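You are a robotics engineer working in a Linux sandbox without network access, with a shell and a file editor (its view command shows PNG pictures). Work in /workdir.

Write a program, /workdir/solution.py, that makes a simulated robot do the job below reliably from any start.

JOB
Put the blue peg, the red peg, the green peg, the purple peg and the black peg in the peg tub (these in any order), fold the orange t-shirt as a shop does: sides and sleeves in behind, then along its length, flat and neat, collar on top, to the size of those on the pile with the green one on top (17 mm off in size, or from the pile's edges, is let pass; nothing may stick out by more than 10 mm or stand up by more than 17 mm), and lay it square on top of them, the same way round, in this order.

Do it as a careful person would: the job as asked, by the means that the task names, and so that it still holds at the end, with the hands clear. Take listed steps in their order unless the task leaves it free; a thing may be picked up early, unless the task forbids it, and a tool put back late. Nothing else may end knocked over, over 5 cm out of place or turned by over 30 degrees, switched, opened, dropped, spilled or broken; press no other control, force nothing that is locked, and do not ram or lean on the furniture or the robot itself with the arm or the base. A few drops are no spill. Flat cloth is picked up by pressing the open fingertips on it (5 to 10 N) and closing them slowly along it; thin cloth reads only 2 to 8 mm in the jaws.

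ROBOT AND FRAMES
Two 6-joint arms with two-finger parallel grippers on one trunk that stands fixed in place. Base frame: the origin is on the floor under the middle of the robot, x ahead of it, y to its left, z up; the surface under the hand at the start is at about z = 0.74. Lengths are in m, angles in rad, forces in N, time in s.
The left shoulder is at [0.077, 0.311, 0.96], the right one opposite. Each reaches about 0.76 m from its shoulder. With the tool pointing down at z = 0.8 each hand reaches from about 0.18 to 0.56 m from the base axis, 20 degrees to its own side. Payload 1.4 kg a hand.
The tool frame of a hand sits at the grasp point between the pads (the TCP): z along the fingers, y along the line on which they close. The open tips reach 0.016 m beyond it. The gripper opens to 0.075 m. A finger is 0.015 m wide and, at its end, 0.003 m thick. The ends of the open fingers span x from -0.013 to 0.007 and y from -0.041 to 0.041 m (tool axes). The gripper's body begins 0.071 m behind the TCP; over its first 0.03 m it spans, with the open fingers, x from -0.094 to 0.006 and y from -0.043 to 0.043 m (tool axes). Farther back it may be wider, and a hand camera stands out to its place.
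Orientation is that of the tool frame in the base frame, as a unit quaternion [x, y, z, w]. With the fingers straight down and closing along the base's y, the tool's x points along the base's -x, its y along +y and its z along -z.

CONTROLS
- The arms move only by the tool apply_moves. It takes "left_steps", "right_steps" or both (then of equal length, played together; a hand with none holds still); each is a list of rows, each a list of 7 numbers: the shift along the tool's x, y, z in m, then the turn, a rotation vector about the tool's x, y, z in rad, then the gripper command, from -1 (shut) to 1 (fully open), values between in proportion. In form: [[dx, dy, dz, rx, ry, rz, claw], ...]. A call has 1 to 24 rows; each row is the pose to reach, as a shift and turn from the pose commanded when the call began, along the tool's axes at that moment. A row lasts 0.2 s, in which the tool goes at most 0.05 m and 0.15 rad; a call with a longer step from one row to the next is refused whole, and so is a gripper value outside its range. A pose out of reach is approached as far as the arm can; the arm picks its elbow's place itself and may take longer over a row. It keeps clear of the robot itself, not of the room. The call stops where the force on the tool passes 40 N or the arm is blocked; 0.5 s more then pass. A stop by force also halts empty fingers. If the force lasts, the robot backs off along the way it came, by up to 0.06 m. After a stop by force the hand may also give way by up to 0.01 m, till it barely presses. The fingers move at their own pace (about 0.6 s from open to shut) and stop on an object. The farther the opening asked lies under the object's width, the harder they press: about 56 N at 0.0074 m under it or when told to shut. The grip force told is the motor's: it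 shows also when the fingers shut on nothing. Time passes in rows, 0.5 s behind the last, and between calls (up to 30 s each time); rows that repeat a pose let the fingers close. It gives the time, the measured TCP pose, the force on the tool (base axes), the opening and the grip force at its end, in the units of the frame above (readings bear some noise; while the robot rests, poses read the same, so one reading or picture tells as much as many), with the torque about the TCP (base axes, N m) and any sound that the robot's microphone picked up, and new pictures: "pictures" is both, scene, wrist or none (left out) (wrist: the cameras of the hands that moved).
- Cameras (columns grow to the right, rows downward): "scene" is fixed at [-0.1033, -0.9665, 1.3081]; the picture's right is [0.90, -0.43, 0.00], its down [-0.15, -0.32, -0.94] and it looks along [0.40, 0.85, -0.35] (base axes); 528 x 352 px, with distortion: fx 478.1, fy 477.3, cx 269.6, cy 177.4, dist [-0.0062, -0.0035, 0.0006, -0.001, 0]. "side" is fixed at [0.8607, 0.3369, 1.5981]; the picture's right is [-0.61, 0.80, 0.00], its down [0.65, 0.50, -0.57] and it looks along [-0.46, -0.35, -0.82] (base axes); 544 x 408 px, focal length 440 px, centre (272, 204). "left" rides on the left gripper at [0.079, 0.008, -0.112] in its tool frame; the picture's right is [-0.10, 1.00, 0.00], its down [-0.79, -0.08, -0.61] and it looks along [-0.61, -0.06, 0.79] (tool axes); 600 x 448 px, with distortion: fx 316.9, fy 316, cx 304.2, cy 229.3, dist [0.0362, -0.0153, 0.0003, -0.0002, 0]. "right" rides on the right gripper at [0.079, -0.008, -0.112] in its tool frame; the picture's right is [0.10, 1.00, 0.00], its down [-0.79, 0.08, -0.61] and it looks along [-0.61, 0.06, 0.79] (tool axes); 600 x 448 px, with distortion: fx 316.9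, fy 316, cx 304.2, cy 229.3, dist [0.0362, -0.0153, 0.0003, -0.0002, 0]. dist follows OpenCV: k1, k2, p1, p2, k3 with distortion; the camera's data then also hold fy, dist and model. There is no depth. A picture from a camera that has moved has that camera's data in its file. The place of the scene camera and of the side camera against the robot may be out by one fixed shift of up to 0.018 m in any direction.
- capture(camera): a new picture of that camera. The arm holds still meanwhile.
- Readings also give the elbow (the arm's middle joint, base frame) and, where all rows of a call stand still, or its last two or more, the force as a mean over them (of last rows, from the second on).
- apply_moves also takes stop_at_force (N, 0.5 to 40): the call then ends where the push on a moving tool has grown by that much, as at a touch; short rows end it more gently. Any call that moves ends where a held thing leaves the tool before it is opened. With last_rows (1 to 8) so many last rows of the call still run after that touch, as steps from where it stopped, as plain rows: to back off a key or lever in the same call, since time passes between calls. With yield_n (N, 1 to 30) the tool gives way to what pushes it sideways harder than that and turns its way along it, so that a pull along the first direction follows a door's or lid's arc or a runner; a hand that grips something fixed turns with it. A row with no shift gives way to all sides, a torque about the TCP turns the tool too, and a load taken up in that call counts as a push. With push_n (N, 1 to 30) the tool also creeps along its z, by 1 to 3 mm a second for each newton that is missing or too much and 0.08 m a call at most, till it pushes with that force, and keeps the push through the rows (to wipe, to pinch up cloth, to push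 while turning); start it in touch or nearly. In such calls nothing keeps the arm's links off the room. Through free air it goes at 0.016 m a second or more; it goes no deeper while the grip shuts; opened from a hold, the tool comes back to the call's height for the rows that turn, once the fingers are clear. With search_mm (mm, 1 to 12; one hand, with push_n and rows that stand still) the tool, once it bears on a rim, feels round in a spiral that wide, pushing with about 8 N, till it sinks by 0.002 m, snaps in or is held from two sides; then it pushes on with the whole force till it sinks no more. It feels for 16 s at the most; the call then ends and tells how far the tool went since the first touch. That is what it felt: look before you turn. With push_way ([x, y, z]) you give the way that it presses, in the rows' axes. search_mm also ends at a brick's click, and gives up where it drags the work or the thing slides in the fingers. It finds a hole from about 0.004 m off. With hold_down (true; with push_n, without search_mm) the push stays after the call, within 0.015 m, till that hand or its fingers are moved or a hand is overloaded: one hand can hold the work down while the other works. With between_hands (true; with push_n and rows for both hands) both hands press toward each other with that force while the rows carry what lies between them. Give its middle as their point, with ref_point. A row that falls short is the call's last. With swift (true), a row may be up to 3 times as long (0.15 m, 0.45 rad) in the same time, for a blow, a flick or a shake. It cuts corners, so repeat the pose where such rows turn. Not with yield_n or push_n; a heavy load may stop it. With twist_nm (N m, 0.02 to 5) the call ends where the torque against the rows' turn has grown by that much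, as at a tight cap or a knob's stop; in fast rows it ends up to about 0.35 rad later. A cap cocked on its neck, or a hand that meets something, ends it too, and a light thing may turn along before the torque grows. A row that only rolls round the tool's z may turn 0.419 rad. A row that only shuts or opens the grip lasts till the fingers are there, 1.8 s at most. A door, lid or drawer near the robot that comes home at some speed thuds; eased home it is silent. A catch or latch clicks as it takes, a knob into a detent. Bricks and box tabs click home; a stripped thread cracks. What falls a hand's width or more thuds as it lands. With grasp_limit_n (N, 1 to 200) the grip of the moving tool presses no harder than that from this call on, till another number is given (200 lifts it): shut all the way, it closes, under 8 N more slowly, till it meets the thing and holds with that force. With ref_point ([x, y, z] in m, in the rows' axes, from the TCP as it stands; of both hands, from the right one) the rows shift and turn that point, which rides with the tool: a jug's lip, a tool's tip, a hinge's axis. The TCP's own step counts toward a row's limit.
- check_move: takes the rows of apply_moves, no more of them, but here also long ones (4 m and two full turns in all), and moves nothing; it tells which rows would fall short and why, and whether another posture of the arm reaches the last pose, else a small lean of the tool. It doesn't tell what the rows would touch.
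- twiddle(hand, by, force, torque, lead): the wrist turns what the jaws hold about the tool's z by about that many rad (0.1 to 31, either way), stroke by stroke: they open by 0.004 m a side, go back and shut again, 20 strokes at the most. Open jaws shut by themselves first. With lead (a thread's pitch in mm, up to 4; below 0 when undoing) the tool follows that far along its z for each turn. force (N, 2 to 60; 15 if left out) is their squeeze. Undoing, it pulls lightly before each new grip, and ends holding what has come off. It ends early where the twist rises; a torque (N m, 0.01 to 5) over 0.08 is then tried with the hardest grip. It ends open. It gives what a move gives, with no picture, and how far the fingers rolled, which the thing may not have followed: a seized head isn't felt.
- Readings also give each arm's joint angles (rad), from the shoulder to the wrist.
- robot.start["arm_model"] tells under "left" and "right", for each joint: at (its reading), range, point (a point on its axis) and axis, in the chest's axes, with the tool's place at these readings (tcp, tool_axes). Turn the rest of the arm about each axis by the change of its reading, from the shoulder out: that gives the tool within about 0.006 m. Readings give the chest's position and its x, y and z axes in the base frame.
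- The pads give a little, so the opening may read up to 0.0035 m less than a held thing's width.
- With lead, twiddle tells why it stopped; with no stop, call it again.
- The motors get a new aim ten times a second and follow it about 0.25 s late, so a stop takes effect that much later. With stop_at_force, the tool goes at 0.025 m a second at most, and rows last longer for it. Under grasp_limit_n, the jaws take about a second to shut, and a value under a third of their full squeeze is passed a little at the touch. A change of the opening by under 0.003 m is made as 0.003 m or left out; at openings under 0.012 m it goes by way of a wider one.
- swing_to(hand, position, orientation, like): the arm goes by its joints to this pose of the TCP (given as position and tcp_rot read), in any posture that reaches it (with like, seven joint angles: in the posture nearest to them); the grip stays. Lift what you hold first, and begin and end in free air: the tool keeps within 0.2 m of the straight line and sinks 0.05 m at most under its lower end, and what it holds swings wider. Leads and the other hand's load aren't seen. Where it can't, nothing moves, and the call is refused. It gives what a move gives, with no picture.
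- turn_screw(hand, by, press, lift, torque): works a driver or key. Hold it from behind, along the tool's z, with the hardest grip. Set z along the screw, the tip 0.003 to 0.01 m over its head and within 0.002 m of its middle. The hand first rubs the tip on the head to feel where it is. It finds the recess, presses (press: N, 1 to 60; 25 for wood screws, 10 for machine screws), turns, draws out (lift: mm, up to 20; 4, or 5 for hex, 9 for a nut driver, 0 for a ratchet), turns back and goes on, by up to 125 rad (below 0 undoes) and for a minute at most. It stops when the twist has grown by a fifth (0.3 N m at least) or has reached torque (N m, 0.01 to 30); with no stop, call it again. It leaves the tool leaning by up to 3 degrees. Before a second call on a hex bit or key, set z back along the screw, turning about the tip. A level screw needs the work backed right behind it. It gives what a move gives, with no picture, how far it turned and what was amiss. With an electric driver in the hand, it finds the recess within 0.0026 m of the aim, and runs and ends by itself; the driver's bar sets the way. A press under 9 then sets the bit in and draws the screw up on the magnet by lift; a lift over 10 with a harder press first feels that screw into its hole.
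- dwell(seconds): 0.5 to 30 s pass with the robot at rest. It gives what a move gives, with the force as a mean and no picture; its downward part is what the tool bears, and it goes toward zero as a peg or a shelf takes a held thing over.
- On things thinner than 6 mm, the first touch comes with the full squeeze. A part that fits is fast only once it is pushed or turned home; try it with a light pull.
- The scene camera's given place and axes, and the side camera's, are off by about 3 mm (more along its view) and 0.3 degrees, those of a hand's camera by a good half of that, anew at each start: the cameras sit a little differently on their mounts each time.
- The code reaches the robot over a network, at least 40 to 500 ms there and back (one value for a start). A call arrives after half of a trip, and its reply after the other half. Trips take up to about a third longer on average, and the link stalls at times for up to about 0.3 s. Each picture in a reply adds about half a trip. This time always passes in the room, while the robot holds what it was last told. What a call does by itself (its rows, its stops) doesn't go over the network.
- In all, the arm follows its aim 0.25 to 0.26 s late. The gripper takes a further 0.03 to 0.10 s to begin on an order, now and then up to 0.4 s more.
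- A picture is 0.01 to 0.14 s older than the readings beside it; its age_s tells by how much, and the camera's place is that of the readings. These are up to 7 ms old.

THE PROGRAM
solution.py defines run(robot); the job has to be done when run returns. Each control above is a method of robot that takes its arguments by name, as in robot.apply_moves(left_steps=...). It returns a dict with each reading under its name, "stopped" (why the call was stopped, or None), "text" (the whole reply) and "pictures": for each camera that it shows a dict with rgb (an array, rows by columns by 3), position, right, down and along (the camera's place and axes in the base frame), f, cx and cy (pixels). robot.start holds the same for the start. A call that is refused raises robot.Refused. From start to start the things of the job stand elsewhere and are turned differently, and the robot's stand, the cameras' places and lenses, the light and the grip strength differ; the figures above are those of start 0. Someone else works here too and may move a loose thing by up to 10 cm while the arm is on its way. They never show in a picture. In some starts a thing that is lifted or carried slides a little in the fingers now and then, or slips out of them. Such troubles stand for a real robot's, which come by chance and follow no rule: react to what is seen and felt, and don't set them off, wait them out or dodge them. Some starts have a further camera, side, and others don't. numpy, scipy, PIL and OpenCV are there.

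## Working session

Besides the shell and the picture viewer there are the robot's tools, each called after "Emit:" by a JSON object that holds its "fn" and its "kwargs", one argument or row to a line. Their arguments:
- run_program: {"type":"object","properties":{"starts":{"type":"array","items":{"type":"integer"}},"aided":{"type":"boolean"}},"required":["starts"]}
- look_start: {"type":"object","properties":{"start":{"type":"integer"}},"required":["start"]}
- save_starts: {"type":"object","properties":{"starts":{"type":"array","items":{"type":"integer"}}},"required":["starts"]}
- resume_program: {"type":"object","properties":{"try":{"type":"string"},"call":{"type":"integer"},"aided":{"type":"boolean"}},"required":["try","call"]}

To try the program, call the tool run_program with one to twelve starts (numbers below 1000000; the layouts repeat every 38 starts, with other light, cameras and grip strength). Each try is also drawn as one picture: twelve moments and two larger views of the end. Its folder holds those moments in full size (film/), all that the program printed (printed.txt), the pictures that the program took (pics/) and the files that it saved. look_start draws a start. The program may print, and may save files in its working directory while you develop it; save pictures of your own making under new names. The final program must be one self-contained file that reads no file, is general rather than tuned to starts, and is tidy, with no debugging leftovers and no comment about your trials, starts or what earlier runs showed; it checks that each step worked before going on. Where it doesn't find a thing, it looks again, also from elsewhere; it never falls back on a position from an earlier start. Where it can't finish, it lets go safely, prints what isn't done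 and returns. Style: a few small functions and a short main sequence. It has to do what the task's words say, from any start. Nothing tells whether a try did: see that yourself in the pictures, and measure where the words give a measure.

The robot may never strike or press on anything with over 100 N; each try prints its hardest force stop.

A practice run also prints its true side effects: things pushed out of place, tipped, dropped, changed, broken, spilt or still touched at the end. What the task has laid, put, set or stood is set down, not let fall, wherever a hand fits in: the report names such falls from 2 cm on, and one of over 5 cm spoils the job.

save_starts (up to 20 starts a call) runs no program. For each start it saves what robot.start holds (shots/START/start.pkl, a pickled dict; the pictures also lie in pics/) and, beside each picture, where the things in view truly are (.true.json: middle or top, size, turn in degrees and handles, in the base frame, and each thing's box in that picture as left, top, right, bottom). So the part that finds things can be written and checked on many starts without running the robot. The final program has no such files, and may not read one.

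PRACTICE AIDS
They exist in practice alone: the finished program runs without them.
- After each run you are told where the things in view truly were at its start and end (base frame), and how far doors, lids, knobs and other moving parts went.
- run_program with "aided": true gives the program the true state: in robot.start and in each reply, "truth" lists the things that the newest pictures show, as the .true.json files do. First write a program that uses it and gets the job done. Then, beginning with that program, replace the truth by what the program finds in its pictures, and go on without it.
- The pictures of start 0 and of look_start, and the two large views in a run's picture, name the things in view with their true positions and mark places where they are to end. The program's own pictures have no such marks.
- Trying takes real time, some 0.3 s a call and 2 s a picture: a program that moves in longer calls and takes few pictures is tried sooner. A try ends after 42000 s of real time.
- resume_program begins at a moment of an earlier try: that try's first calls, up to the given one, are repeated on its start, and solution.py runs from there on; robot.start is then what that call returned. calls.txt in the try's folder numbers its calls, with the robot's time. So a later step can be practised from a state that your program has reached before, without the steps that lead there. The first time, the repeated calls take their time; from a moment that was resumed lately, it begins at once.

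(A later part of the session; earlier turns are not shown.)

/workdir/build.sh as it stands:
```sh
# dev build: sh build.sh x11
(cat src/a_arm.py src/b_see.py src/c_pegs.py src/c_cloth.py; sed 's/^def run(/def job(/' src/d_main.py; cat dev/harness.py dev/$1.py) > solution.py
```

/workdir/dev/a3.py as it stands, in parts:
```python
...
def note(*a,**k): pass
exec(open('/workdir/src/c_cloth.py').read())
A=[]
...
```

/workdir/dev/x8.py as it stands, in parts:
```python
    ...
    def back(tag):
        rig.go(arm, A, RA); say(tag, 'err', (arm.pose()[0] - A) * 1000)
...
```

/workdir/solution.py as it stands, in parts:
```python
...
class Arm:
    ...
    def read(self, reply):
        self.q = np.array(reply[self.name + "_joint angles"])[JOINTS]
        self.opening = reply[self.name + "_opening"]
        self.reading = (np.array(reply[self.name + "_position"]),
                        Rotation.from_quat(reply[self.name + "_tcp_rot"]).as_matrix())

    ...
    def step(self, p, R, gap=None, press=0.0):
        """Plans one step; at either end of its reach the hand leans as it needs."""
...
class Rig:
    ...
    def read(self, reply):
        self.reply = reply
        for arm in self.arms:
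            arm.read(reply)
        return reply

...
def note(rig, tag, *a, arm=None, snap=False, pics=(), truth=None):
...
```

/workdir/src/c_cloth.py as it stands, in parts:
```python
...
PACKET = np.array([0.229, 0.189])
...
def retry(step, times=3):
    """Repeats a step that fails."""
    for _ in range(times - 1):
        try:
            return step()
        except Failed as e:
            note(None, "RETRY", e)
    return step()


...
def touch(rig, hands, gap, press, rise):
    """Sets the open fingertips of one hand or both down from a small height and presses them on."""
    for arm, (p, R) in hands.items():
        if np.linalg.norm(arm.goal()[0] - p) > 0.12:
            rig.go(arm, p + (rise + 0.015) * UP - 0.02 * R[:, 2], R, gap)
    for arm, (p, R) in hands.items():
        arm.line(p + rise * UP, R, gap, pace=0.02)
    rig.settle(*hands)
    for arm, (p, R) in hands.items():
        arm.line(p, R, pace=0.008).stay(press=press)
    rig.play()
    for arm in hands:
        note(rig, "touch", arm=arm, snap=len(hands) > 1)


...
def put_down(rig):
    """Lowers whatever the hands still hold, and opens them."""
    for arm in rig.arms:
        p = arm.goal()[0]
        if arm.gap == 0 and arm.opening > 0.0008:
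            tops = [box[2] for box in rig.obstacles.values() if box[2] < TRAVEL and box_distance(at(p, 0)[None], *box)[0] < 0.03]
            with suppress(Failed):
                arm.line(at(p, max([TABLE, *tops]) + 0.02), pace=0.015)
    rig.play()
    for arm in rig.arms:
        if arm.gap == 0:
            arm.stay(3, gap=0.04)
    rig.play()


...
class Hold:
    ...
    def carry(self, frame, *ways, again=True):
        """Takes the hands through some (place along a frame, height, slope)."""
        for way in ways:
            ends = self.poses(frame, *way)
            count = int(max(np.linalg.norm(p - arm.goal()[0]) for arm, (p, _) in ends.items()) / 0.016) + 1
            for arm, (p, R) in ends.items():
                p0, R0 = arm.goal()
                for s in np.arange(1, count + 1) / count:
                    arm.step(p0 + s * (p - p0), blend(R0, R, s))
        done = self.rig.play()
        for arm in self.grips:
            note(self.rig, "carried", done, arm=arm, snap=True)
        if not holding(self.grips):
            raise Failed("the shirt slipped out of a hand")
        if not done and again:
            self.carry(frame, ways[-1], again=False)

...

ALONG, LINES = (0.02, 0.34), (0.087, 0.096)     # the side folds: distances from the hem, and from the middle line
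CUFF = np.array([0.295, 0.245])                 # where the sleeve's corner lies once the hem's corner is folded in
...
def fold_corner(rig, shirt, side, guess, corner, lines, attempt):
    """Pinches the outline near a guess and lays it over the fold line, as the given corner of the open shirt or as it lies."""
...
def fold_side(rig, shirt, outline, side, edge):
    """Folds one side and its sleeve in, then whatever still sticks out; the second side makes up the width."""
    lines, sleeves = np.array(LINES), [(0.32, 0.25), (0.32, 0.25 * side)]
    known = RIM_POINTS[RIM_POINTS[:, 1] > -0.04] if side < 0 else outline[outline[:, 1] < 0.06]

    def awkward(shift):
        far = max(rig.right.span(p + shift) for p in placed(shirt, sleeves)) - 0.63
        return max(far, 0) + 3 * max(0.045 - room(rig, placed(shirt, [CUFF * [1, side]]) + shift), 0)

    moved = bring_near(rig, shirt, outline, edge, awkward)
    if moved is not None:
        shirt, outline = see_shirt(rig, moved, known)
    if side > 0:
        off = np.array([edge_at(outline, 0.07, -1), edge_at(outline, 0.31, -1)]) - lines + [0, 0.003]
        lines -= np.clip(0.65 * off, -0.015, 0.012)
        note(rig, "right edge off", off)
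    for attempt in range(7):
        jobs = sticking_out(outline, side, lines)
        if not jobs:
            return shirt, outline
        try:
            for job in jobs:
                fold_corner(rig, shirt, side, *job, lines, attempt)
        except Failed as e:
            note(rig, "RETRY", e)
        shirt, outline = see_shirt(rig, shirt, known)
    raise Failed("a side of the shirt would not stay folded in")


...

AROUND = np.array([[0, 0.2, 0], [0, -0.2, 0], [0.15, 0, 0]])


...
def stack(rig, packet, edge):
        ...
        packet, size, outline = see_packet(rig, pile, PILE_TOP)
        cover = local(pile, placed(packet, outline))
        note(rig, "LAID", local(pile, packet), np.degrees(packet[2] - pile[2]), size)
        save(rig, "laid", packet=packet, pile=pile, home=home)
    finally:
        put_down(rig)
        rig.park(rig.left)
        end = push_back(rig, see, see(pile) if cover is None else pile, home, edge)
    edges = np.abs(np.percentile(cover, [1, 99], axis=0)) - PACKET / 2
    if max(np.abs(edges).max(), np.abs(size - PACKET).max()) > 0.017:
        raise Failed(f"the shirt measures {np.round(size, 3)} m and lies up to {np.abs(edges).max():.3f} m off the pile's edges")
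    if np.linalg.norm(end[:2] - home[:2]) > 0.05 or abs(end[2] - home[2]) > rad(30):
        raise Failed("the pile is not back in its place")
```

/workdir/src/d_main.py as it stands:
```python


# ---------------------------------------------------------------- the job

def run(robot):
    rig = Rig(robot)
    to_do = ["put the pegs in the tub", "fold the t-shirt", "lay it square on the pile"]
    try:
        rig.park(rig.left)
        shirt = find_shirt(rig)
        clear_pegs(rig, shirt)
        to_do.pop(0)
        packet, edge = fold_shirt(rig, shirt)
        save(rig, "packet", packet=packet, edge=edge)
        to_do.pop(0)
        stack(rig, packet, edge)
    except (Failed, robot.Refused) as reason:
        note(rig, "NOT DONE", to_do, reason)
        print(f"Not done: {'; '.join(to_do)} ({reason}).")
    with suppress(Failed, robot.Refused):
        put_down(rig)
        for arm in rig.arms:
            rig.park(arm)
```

View /workdir/runs/025_start68/film.png

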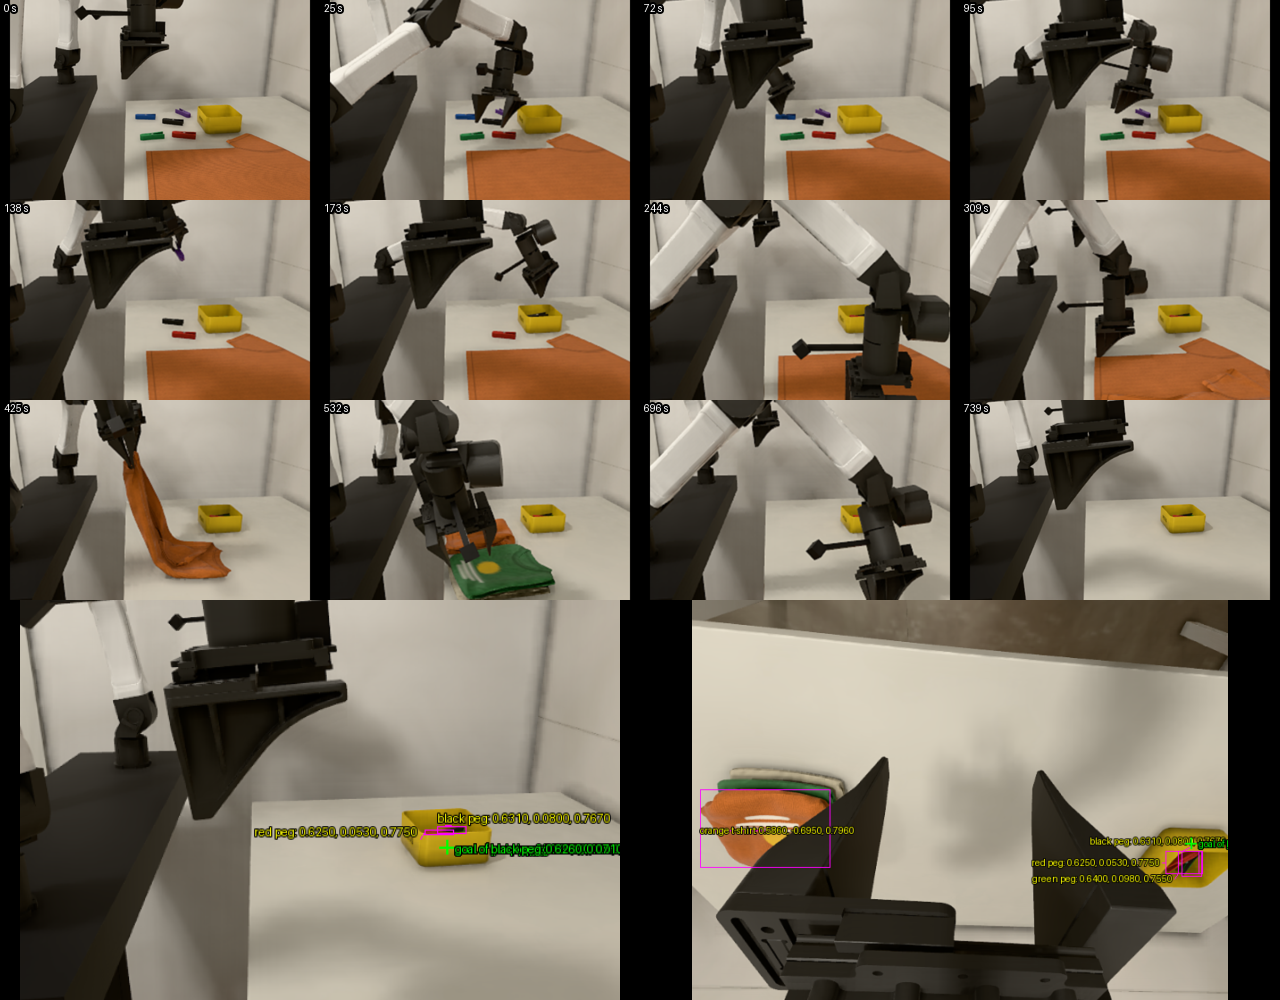

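```bash
cd /workdir; cut -c1-200 runs/025_start68/dev.txt | sed -n '/#1[0-9][0-9] pile/,/LAID/p'; ls runs/025_start68 runs/025_start68/film; cat dev/mont.py
```

```text
[209.2| 572] #116 pile [ 0.592  -0.7044  0.0517] TRUE [0.593, -0.703] -89.0
[221.5| 608] #121 shirt [ 0.3393 -0.255  -0.0402] [ 0.     -0.0006  0.    ] top 0.748
[230.4| 634] #124 slide [-0.03 -0.03  0.  ] edge 0.2923 room 0.015 0.0444 far 0.0411 0.0015
[240.7| 676] #130 touch err [ 3.1 -0.3 -0.4] tilt 1 Fz 6.4 open 0.0745 grip 0.1
[242.4| 756] #131 dragged [-0.0035 -0.0008 -0.0015] err [6.6 0.5 1.1] tilt 1 Fz 2.8 open 0.0745 grip 0.1
[255.2| 843] #137 shirt [ 0.3129 -0.2752 -0.0418] [ 0.0036  0.0098 -0.0016] top 0.747
[259.7| 856] #139 corner -1 [0.    0.166] line 0.087 off [ 0.0045 -0.0073]
[265.6| 899] #144 touch err [-1.2  1.5 -1.2] tilt 4 Fz 10.3 open 0.0345 grip 0.1
[267.7|1002] #145 shut err [ 1.8 -1.5  0.4] tilt 4 Fz 5.6 open 0.0022 grip 51.7
[269.8|1088] #146 laid err [ 0.6  3.3 -2.7] tilt 14 Fz 2.5 open 0.0022 grip 51.1
[275.4|1184] #149 corner -1 [0.3444 0.2615] line 0.096 off [0.0032 0.0055]
[280.3|1217] #153 touch err [-2.1  1.2  2.9] tilt 25 Fz 11.1 open 0.0333 grip 0.0
[282.6|1302] #154 shut err [ 1.4 -7.6  4.7] tilt 26 Fz 5.9 open 0.003 grip 8.1
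[286.8|1431] #155 laid err [-3.3  4.6 -0.4] tilt 28 Fz 1.1 open 0.003 grip 9.0
[301.7|1519] #161 shirt [ 0.3048 -0.2778 -0.0465] [-0.0081 -0.0026 -0.0047] top 0.766
[301.7|1519] #161 slide [0. 0. 0.] edge 0.2923 room 0.0384 0.0384 far 0.0007 0.0007
[301.7|1519] #161 right edge off [0.0088 0.0023]
[306.5|1532] #163 corner 1 [0.    0.166] line 0.0813 off [-0.0004 -0.0062]
[311.3|1562] #167 touch err [-1.8 -2.6 -0.3] tilt 4 Fz 10.1 open 0.0335 grip 0.0
[313.5|1636] #168 shut err [-0.6  4.1  1. ] tilt 3 Fz 5.8 open 0.0032 grip 9.2
[315.6|1698] #169 laid err [-6.4 -3.3 -2.5] tilt 14 Fz 2.6 open 0.0032 grip 8.5
[321.3|1775] #172 corner 1 [0.3444 0.2615] line 0.0945 off [-0.009  -0.0145]
[327.6|1833] #177 touch err [-2.9  0.8  3.8] tilt 25 Fz 9.6 open 0.0345 grip 0.0
[329.8|1898] #178 shut err [ 0.1 10.6  5.5] tilt 25 Fz 6.3 open 0.0015 grip 50.6
[331.7|1942] #179 RETRY the shirt could not be pinched
[343.8|1975] #184 shirt [ 0.2924 -0.2726 -0.0481] [-0.0124  0.0053 -0.0016] top 0.770
[348.6|1986] #186 corner 1 [0.3444 0.2615] line 0.0945 off [ 0.0038 -0.0033]
[354.7|2095] #191 touch err [-3.3 -0.1  4.7] tilt 30 Fz 11.2 open 0.034 grip 0.2
[356.8|2161] #192 shut err [ 1.1 10.2  6.2] tilt 31 Fz 5.3 open 0.0025 grip 51.1
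[360.9|2281] #193 laid err [-5.5 -1.4 -3.7] tilt 23 Fz 0.8 open 0.0025 grip 50.7
[374.6|2349] #199 shirt [ 0.2918 -0.2726 -0.0481] [-0.0006  0.      0.    ] top 0.769
[374.6|2349] saved strip call 199
[374.6|2349] #199 slide [0.   0.13 0.  ] edge 0.2923 room 0.1926 0.0631 far 0.0894 -0.0017
[383.8|2454] #204 touch err [-1.5  0.3  0.9] tilt 1 Fz 7.0 open 0.0747 grip 0.0
[386.9|2546] #205 dragged [-0.0037 -0.0016 -0.002 ] err [2.2 2.  2.9] tilt 1 Fz 3.2 open 0.0747 grip 0.2
[399.4|2629] #211 shirt [ 0.2992 -0.1517 -0.0387] [ 0.0074 -0.0091  0.0094] top 0.768
[399.4|2629] #211 strip [0.0941 0.0996 0.0979 0.0965 0.0977] [0.0911 0.1052 0.1006 0.0954 0.0868] length [0.0015 0.4474]
[403.2|2642] #213 grip right [ 0.0061 -0.0743] offset [ 0.0052 -0.0026  0.    ]
[408.7|2657] #215 grip left [-0.0005  0.0696] offset [ 0.0061 -0.0119  0.    ]
[415.0|2701] #220 touch err [-12.6  -1.2  -1.4] tilt 25 Fz 16.5 open 0.0343 grip 0.1
[415.0|2709] #221 touch err [ 0.6 -2.1  2.6] tilt 25 Fz 7.4 open 0.0335 grip 0.1
[418.3|2825] #223 shut err [-8.9 -0.5 -0.9] tilt 25 Fz 13.0 open 0.0025 grip 5.5
[418.3|2833] #224 shut err [-2.1 -3.6  4.2] tilt 25 Fz 5.2 open 0.0043 grip 50.3
[418.3|2847] #225 deeper [-0.0125  0.0007]
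[420.7|2913] #226 carried True err [-6.4  0.  -6. ] tilt 28 Fz -1.9 open 0.0018 grip 51.1
[420.7|2921] #227 carried True err [-1.  -0.9 -5.1] tilt 28 Fz -1.0 open 0.0043 grip 51.2
[424.7|3055] #229 carried True err [ 1.6  1.  -5.1] tilt 30 Fz -2.7 open 0.0018 grip 51.5
[424.7|3064] #230 carried True err [ 3.4 -4.1  7.4] tilt 27 Fz -4.2 open 0.0043 grip 51.3
[429.4|3220] #232 carried True err [-0.3  0.4 -5.6] tilt 26 Fz -0.2 open 0.0018 grip 51.0
[429.4|3228] #233 carried True err [3.3 0.3 3.7] tilt 40 Fz -1.5 open 0.004 grip 50.7
[429.4|3255] #235 base [-0.0161  0.0065] -0.0447 top 0.884
[433.8|3401] #236 carried True err [-0.3  0.5 -2.6] tilt 27 Fz 0.8 open 0.0018 grip 51.1
[433.8|3415] #237 carried True err [ 6.1 -3.5  8.1] tilt 51 Fz 1.8 open 0.004 grip 51.2
[445.2|3629] #244 packet [ 0.4617 -0.1509 -0.2277] [0.2196 0.1955] fit [0.2067 0.1826] 0.001 TRUE [0.448, -0.146]  top 0.782
[445.2|3629] saved packet call 244
[458.1|3704] #249 touch err [-4.4 -0.5 -6.3] tilt 0 Fz 7.6 open 0.075 grip 0.1
[468.6|4236] #251 dragged [-0.0037  0.0074 -0.0037] err [-0.7 -8.  -2.5] tilt 1 Fz 5.8 open 0.075 grip 0.0
[472.4|4299] #254 packet [ 0.3953 -0.0188  3.1173] [0.2205 0.201 ] fit [0.211  0.1925] 0.0009 TRUE [0.402, -0.016]  top 0.782
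[483.1|4329] #261 pile [ 0.5924 -0.71    0.0505] TRUE [0.593, -0.703] -89.0
[493.2|4355] #268 touch err [2.3 0.3 4.5] tilt 36 Fz 5.9 open 0.0745 grip 0.0
[503.8|4406] #270 dragged [-0.0054  0.0063  0.0089] err [ 6.3 -7.7 -2. ] tilt 3 Fz 6.7 open 0.0745 grip 0.0
[520.6|4454] #277 pile [ 0.4193 -0.2308  0.2439] TRUE [0.422, -0.231] -77.0
[525.9|4467] #279 probe left [ 0.0082 -0.0124]
[533.0|4487] #282 probe right [-0.002  -0.0046]
[533.0|4487] saved near call 282
[541.8|4508] #285 packet [ 0.3938 -0.021   3.1198] [0.2214 0.1981] fit [0.2094 0.191 ] 0.0009 TRUE [0.402, -0.016]  top 0.782
[544.6|4516] #287 grip right [-0.098   0.0747] offset [-0.0005  0.0167  0.    ]
[549.7|4527] #289 grip left [-0.1091 -0.076 ] offset [-0.0085 -0.0028  0.    ]
[555.8|4692] #294 touch err [-2.6 -0.7  1.6] tilt 25 Fz 9.8 open 0.042 grip 0.2
[555.8|4705] #295 touch err [-3.9  0.6  1.4] tilt 25 Fz 8.8 open 0.042 grip 0.9
[558.8|4863] #297 shut err [8.6 0.3 4.6] tilt 26 Fz 6.0 open 0.005 grip 50.4
[558.8|4880] #298 shut err [ 6.7 -0.8  3.7] tilt 26 Fz 7.2 open 0.008 grip 22.9
[558.8|4902] #299 deeper [0.0026 0.0039]
[560.8|4993] #300 carried True err [15.7  2.3 -1.1] tilt 30 Fz 0.2 open 0.0047 grip 51.1
[560.8|5008] #301 carried True err [ 7.4 -1.  -1.8] tilt 30 Fz 0.4 open 0.0077 grip 21.1
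[564.9|5191] #303 carried True err [ 0.4  1.4 -5.5] tilt 35 Fz 0.0 open 0.0047 grip 51.1
[564.9|5199] #304 carried True err [-1.5 -0.7 -9. ] tilt 35 Fz -2.9 open 0.0077 grip 21.1
[564.9|5212] #305 far 0.04
[570.5|5452] #306 carried True err [-6.9  8.3 -8.8] tilt 32 Fz -2.5 open 0.0045 grip 51.2
[570.5|5460] #307 carried True err [-5.2 -2.9 -4.7] tilt 50 Fz 1.4 open 0.0075 grip 20.8
[574.6|5637] #309 carried True err [-10.1   5.   -6.1] tilt 31 Fz -0.6 open 0.0045 grip 51.0
[574.6|5649] #310 carried True err [-2.8 -3.1 -6.1] tilt 32 Fz 1.5 open 0.0075 grip 20.4
[576.6|5756] #312 carried True err [-3.2  6.3 -1.9] tilt 33 Fz -1.1 open 0.0045 grip 50.9
[576.6|5774] #313 carried True err [ 0.8 -2.5 -1.8] tilt 33 Fz 1.3 open 0.0075 grip 20.2
[580.2|5988] #317 down err [ 0.5 -2.7 -0.1] tilt 33 Fz -0.1 open 0.0075 grip 19.8
[580.2|5988] #317 down err [-0.5  1.9  0.8] tilt 33 Fz -2.3 open 0.0045 grip 50.8
[593.3|6123] #322 packet [ 0.4164 -0.234   0.1888] [0.2347 0.1943] fit [0.2197 0.1888] 0.0014 TRUE [0.414, -0.242]  top 0.823
[593.3|6123] #322 LAID [-0.0036 -0.0024] -3.1574 [0.2347 0.1943]
runs/025_start68:
calls.txt
dev.txt
film
film.png
laid.pkl
log.pkl
near.pkl
packet.pkl
pics
printed.txt
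s01_shirt.jpg
s02_shirt.jpg
s03_shirt.jpg
s04_shirt.jpg
s05_shirt.jpg
s06_shirt.jpg
s07_shirt.jpg
s08_shirt.jpg
s09_shirt.jpg
s10_shirt.jpg
s11_shirt.jpg
s12_shirt.jpg
s13_touch.jpg
s14_touch.jpg
s15_shut.jpg
s16_shut.jpg
s17_carried.jpg
s18_carried.jpg
s19_carried.jpg
s20_carried.jpg
s21_carried.jpg
s22_carried.jpg
s23_base.jpg
s24_carried.jpg
s25_carried.jpg
s26_packet.jpg
s27_packet.jpg
s28_packet.jpg
s29_touch.jpg
s30_touch.jpg
s31_shut.jpg
s32_shut.jpg
s33_carried.jpg
s34_carried.jpg
s35_carried.jpg
s36_carried.jpg
s37_carried.jpg
s38_carried.jpg
s39_carried.jpg
s40_carried.jpg
s41_carried.jpg
s42_carried.jpg
s43_packet.jpg
s44_pushed.jpg
s45_packet.jpg
s46_pushed.jpg
s47_packet.jpg
s48_pushed.jpg
s49_packet.jpg
s50_pushed.jpg
s51_packet.jpg
s52_pushed.jpg
s53_packet.jpg
s54_pushed.jpg
s55_packet.jpg
solution.py
strip.pkl

runs/025_start68/film:
00_0s.png
01_25s.png
02_72s.png
03_95s.png
04_138s.png
05_173s.png
06_244s.png
07_309s.png
08_425s.png
09_532s.png
10_696s.png
11_739s.png
import sys, cv2, numpy as np
def mont(files, cols, out, scale=1.0, labels=None):
    ims=[]
    for i,f in enumerate(files):
        im=cv2.imread(f) if isinstance(f,str) else f.copy()
        if im is None: continue
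        if scale!=1: im=cv2.resize(im,None,fx=scale,fy=scale,interpolation=cv2.INTER_AREA if scale<1 else cv2.INTER_CUBIC)
        lab=labels[i] if labels else (f[-28:] if isinstance(f,str) else str(i))
        cv2.putText(im,lab,(3,14),cv2.FONT_HERSHEY_SIMPLEX,0.45,(0,0,0),3)
        cv2.putText(im,lab,(3,14),cv2.FONT_HERSHEY_SIMPLEX,0.45,(0,255,255),1)
        ims.append(im)
    h=max(i.shape[0] for i in ims); w=max(i.shape[1] for i in ims)
    rows=(len(ims)+cols-1)//cols
    M=np.zeros((rows*h,cols*w,3),np.uint8)
    for k,im in enumerate(ims):
        r,c=divmod(k,cols); M[r*h:r*h+im.shape[0],c*w:c*w+im.shape[1]]=im
    cv2.imwrite(out,M)
if __name__=='__main__':
    mont(sys.argv[4:],int(sys.argv[2]),sys.argv[1],float(sys.argv[3]))
```

```bash
cd /workdir; F=""; for s in 68 430 54 423; do F="$F $(ls runs/025_start$s/*pushed.jpg | sed -n '1p;$p') $(ls runs/025_start$s/*_packet.jpg | sed -n '1p')"; done; python3 dev/mont.py dev/a.png 3 0.85 $F; cat runs/025_start68/pics/$(ls runs/025_start68/pics | grep json | grep -v true | tail -1)
```

```text
{"position": [0.3432, -0.5244, 1.136], "right": [0.8394, 0.2171, 0.4981], "down": [-0.1685, -0.7676, 0.6184], "along": [0.5166, -0.6031, -0.6078], "f": 316.9, "cx": 304.2, "cy": 229.3, "fy": 316.0, "dist": [0.0362, -0.0153, 0.0003, -0.0002, 0], "model": "radial", "age_s": 0.11}
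```

View /workdir/dev/a.png

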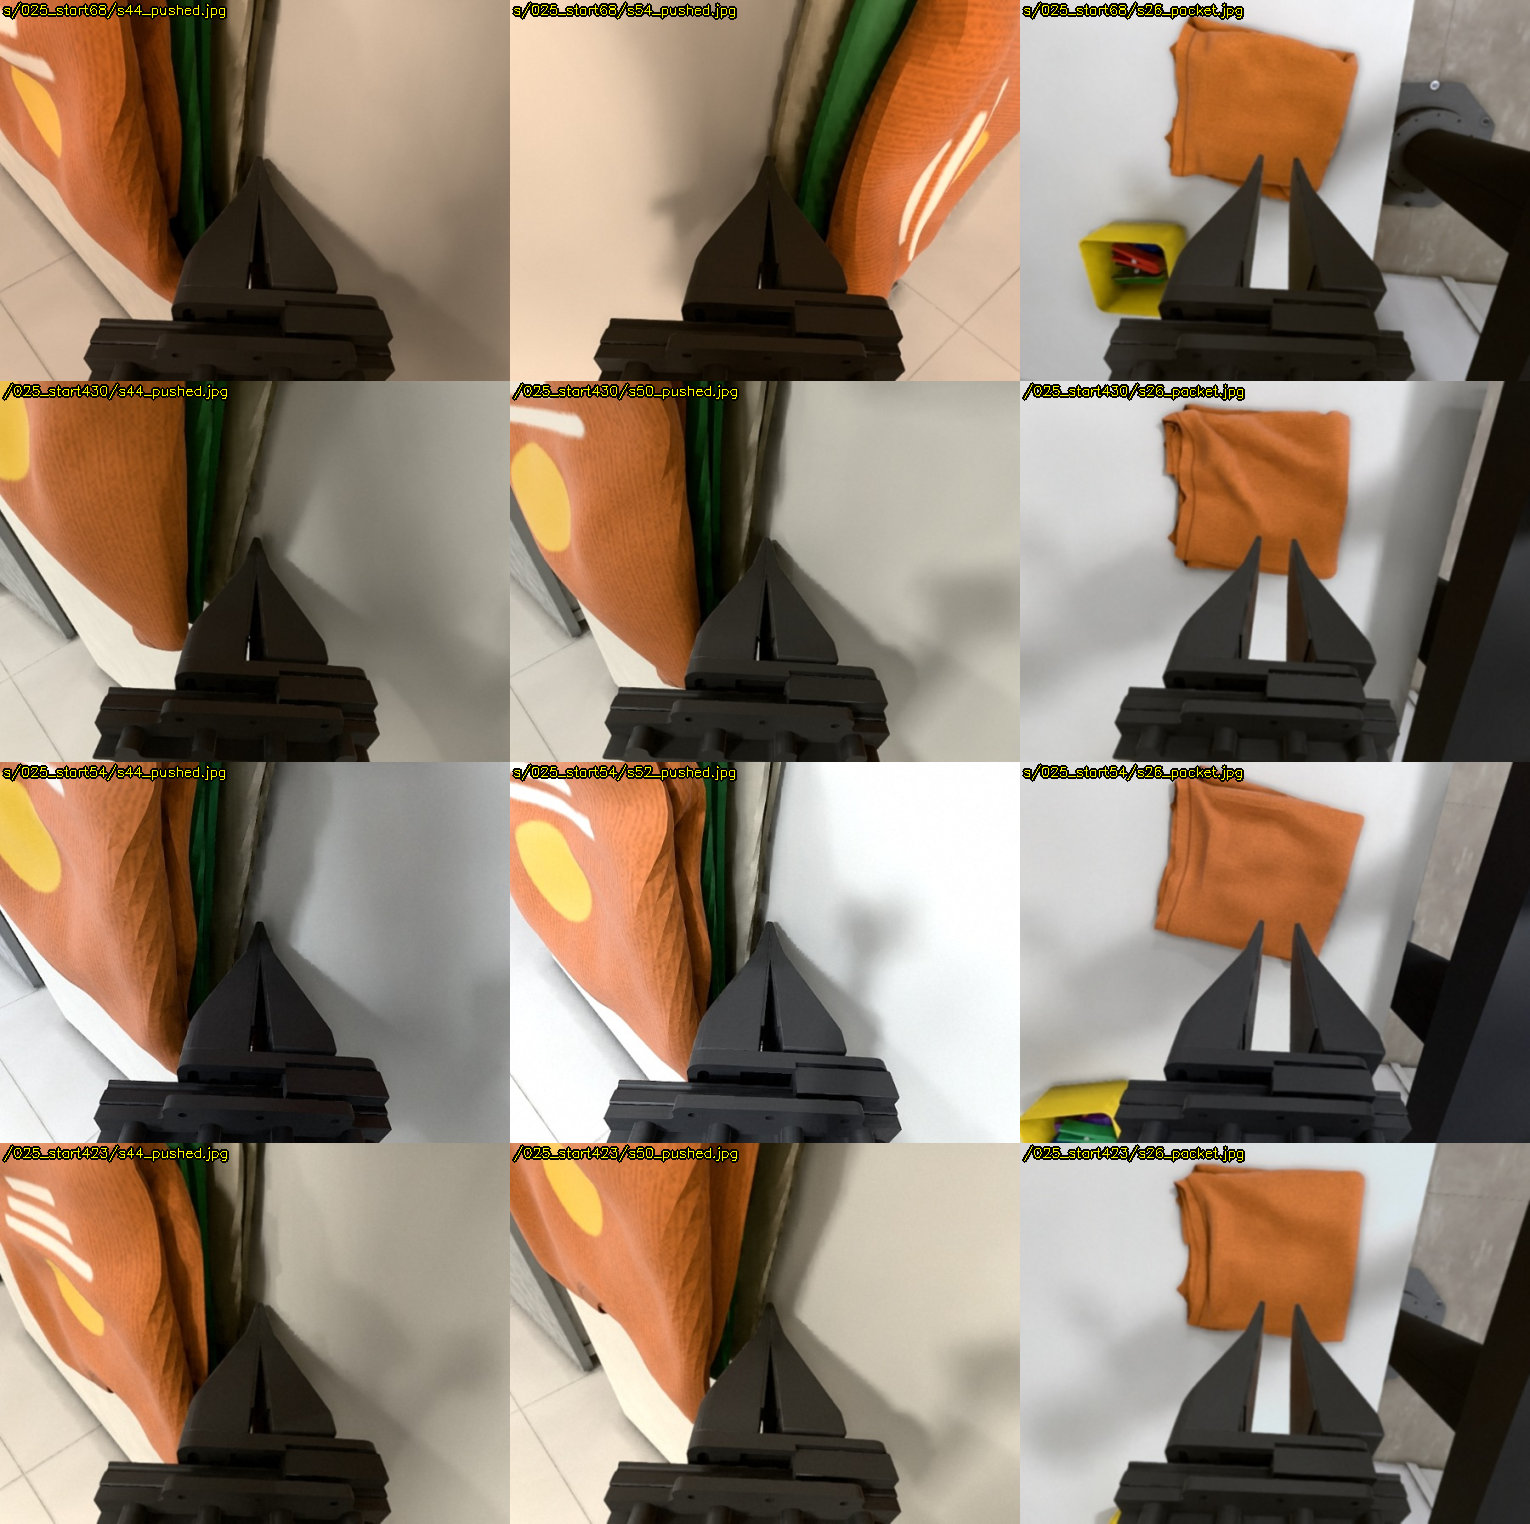

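```bash
cd /workdir; python3 - <<'E'
p='src/c_cloth.py'; s=open(p).read()
for a,b in (("(0.087, 0.096)","(0.084, 0.092)"),
            ("""    edges = np.abs(np.percentile(cover, [1, 99], axis=0)) - PACKET / 2
""","""    size = size - THICK_SIDES
    edges = np.abs(np.percentile(cover, [1, 99], axis=0)) - (PACKET + THICK_SIDES) / 2
"""),
            ("""AROUND = np.array([[0, 0.2, 0], [0, -0.2, 0], [0.15, 0, 0]])
""","""AROUND = np.array([[0, 0.2, 0], [0, -0.2, 0], [0.15, 0, 0]])     # further places to look, from a guess
THICK_SIDES = np.array([0.0, 0.004])            # by this much its raised sides make the laid shirt look larger from above
""")):
    assert s.count(a)==1; s=s.replace(a,b)
open(p,'w').write(s)
p='src/d_main.py'; s=open(p).read()
s=s.replace("except (Failed, robot.Refused) as reason:","except Exception as reason:")
open(p,'w').write(s)
E
cat > tidy.py <<'E'
import re
HEAD='''"""Puts five pegs in their tub, folds the orange t-shirt as a shop does and lays it on the pile.

Everything is found with the hand cameras, which are calibrated on the outline of the open shirt. The shirt lies
on its front: its sides are folded in and its hem up, then both hands lay it over onto the pile, collar on top.
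For that the pile is slid within reach of both hands, and afterwards pushed back.
"""
'''
s=''.join(open('src/%s.py'%n).read() for n in 'a_arm b_see c_pegs c_cloth d_main'.split())
s=re.sub(r'    for arm in hands:\n        note\(.*\n','',s)
s=re.sub(r'        for arm in self.grips:\n            note\(.*\n','',s)
for a,b in (('''        try:
            return step()
        except Failed as e:
            note(None, "RETRY", e)
''','''        with suppress(Failed):
            return step()
'''),('''        try:
            for job in jobs:
                fold_corner(rig, shirt, side, *job, lines, attempt)
        except Failed as e:
            note(rig, "RETRY", e)
''','''        with suppress(Failed):
            for job in jobs:
                fold_corner(rig, shirt, side, *job, lines, attempt)
''')):
    assert s.count(a)==1; s=s.replace(a,b)
s=re.sub(r'(?m)^ +(note|save)\(.*\n','',s)
open('solution.py','w').write(HEAD+s)
E
python3 tidy.py; wc solution.py; grep -nE "note|save|truth|print" solution.py; python3 -m pyflakes solution.py 2>&1 | head; awk 'length>130' solution.py | wc -l; sed -n 1,200p dev/fake.py | tail -40
```

```text
 1395  9202 68918 solution.py
591:    """Pose (middle, heading to the collar) of the green shirt, or None; its print lies away from the collar."""
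595:        printed = pic.sample(pic.colour[..., 0] > 0.6, placed(pose, spots, TABLE + 0.04)) > 0.5
596:        if np.abs(size - [0.207, 0.176]).max() < 0.022 and error < 0.004 and printed.any():
597:            return frame_round(pic.ground(pixels, TABLE + 0.032), wrap(pose[2] + np.pi * (spots[printed, 0].mean() > 0)))[0]
1391:        print(f"Not done: {'; '.join(to_do)} ({reason}).")
python3.13: No module named pyflakes
10
        elif (np.abs(G['local'](s.pile,a))<[0.11,0.09]).all():
            if z<(0.808 if s.holds>5 else 0.79):
                move(s.pile)
                if s.holds>5: move(s.sh)
        elif z<(0.762 if s.holds==5 else 0.748): move(s.sh)
    def released(s,tip):
        s.holds+=1
        if s.holds==2: s.shape[:,1]=np.maximum(s.shape[:,1],-0.093)
        if s.holds==4: s.shape[:,1]=np.minimum(s.shape[:,1],0.093)
        if s.holds==5: s.shape[:,0]=np.maximum(s.shape[:,0],0.225)
        if s.holds>=6: s.sh=np.r_[G['placed'](s.pile,(-0.339,0))[:2],s.pile[2]]
    def capture(s,camera):
        d=dict(s.start['pictures'][camera]); a=s.arms[camera]; tip,R=a.chain(a.q)[:2]; c,C=tip+R@s.loc[camera][0],R@s.loc[camera][1]
        d.update(position=c,right=C[:,0],down=C[:,1],along=C[:,2]); pic=G['Picture'](d,a)
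        im=np.zeros((448,600,3),np.uint8); im[:]=(110,100,90)
        def poly(pts,col):
            L=(pts-c)@C
            if L[:,2].max()<0.03: return
            pts=np.vstack([np.linspace(p,q,30 if len(pts)<9 else 2) for p,q in zip(pts,np.roll(pts,-1,0))]); L=(pts-c)@C; L=L[L[:,2]>0.02]; f=L[:,:2]/L[:,2:]; r2=np.minimum((f**2).sum(1,keepdims=True),2)
            uv=f*(1+pic.dist[0]*r2+pic.dist[1]*r2**2)*pic.K.diagonal()[:2]+pic.K[:2,2]
            cv2.fillPoly(im,[np.int32(np.clip(uv,-9000,9000)*8)],col,cv2.LINE_AA,3)
        B=np.array([[-.5,-.5],[.5,-.5],[.5,.5],[-.5,.5]]); pl=G['placed']
        poly(pl((s.edge+0.4,-0.2,0),B*[0.8,1.6]),(210,205,195)); poly(pl(s.pile,B*[0.22,0.18],0.772),(80,150,90)); poly(pl(s.pile,B*[0.04,0.05]-[0.04,0],0.78),(220,190,80))
        poly(pl(s.sh,s.shape,0.742 if s.holds<6 else 0.79),(200,100,40))
        for n,t in s.T.items():
            if 'tub' in n:
                for z in np.linspace(0.74,0.8,12): poly(pl((*t.get('top',t.get('centre'))[:2],np.radians(t['yaw'])),B*0.122,z),(190,165,20))
            elif 'peg' in n:
                for z in (0.741,0.748,0.755): poly(pl((*t['centre'][:2],np.radians(t['yaw'])),B*[0.076,0.024],z),dict(blue=(30,70,170),red=(170,30,35),green=(20,120,60),purple=(110,50,150),black=(30,30,30))[n.split()[0]])
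        if s.r[camera+'_opening']<0.03: cv2.fillPoly(im,[np.int32([[270,205],[330,205],[440,380],[460,447],[140,447],[160,380]])],(20,20,20))
        else: im[s.hand[camera]&(np.arange(448)>170)[:,None]&(np.abs(np.arange(600)-300)<270)]=20
        d['rgb']=im
        return {'pictures':{camera:d},'stopped':None}
init=G['Rig'].__init__
def hook(self,robot): init(self,robot); G['RIG']=self
G['Rig'].__init__=hook
P0=dict(G.get('P',{}))
for n in map(int,sys.argv[1:]):
    G.get('P',{}).update(P0)
    d=f'/tmp/fake_start{n}'; os.system(f'rm -rf {d}; mkdir -p {d}'); os.chdir(d); f=Fake(n); G['run'](f); print(n,'t',round(f.r['t']))
```

```bash
cd /workdir; head -12 dev/fake.py | cut -c1-200; cat > dev/lint.py <<'E'
import ast,collections
src=open('/workdir/solution.py').read(); t=ast.parse(src)
loads=collections.Counter(n.id for n in ast.walk(t) if isinstance(n,ast.Name) and isinstance(n.ctx,ast.Load))
loads.update(n.attr for n in ast.walk(t) if isinstance(n,ast.Attribute) and isinstance(n.ctx,ast.Load))
for n in ast.walk(t):
    if isinstance(n,ast.FunctionDef):
        if not loads[n.name] and not n.name.startswith('__'): print('unused function',n.name)
        L={m.id for m in ast.walk(n) if isinstance(m,ast.Name) and isinstance(m.ctx,ast.Load)}
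        S={m.id for m in ast.walk(n) if isinstance(m,ast.Name) and isinstance(m.ctx,ast.Store)}|{a.arg for a in n.args.args}
        if S-L-{'_','self'}: print(n.name,S-L-{'_','self'})
        if n.end_lineno-n.lineno>30: print('long',n.name,n.end_lineno-n.lineno)
    if isinstance(n,ast.Attribute) and isinstance(n.ctx,ast.Store) and not loads[n.attr]: print('unused attr',n.attr)
for n in t.body:
    if isinstance(n,ast.Assign):
        for m in ast.walk(n):
            if isinstance(m,ast.Name) and isinstance(m.ctx,ast.Store) and not loads[m.id]: print('unused',m.id)
for i,l in enumerate(src.split('\n')):
    if len(l)>130: print(i+1,len(l),l)
E
python3 dev/lint.py
```

```text
"""Kinematic stand-in for the robot, to catch slips in the code before a real try."""
import sys, pickle, json, glob, os, numpy as np
from scipy.spatial.transform import Rotation
src=open('/workdir/solution.py').read(); G={}; exec(compile(src,'solution.py','exec'),G); cv2=G['cv2']
class Fake:
    class Refused(Exception): pass
    def __init__(s,n):
        s.start=pickle.load(open(f'/workdir/shots/{n%38}/start.pkl','rb')); T={}
        for f in glob.glob(f'/workdir/shots/{n%38}/pics/*.true.json'):
            for t in json.load(open(f))['things']: T[t['name']]=t
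        H=pickle.load(open('/workdir/dev/homes.pkl','rb'))
        if n%38 in H: T['folded green t-shirt']=H[n%38]
find_shirt {'error'}
long drag 32
long stack 35
unused function run
226 131         places = [at(p, max(p[2], TRAVEL)) + out * heading(self.bearing(p)) for out in sorted(np.arange(-0.1, 0.1, 0.01), key=abs)]
477 135         best = least_squares(lambda v: np.r_[misfit(v), (v - guess) * [0.05, 0.05, 0, 0.05, 0.05]], best, loss="cauchy", f_scale=scale,
681 142     fingers = np.array([[x, y * (0.016 + 0.28 * s), -s] for s in np.arange(0, 0.09, 0.01) for x in (0.009, -0.01 - 0.9 * s) for y in (-1, 1)])
688 136             p = placed((*tub[:2], out + turn), (along, share * slot[0]), TABLE + 0.009 + 0.011 * slot[1] + 0.35 * slant * PEG[0] + lift)
899 138         options += [(abs(a) + abs(b) + 0.1 * abs(off), yaw, a, b) for a, b in product(tilts(first, yaw)[:1], tilts(last, yaw + turn)[:1])]
965 141         places = {arm: placed(frame, (u + (depth - self.u) * cos, self.side(arm, frame) * v), z - (depth - self.u) * sin) + self.offsets[arm]
1004 133 RIM_POINTS = np.vstack([np.linspace(a, b, int(np.linalg.norm(b - a) / 0.005) + 2) for a, b in zip(OUTLINE, np.roll(OUTLINE, -1, 0))])
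1119 131     """Lifts the hem with both hands, which draws the shirt nearer, and lays it on the shoulders; gives the packet's rough pose."""
1188 138         pic = rig.overlook(rig.right, guess, 0.355 + z - TABLE, wrap(guess[2], np.pi) + (np.pi / 2 if z == TABLE else -np.pi / 2), NARROW)
1254 143         hands = [(placed(pose, (c.real, c.imag), TABLE + 0.003), pointing(pose[2] + np.angle(way) + turn, tilt, 0, spin)) for pose, c in stops]
```

```bash
cd /workdir; grep -h " found " runs/02[1-5]*/dev.txt | sed -E 's/.*found (left|right).*err ([0-9.]+).*/\1 \2/' | sort -k2 -n | awk '{a[NR]=$0} END{print a[1],"|",a[int(NR/2)],"|",a[NR-3],"|",a[NR-2],"|",a[NR-1],"|",a[NR], NR}'
```

```text
left 0.244 | right 0.4905 | right 0.9784 | right 0.9848 | right 1.0114 | right 1.1139 120
```

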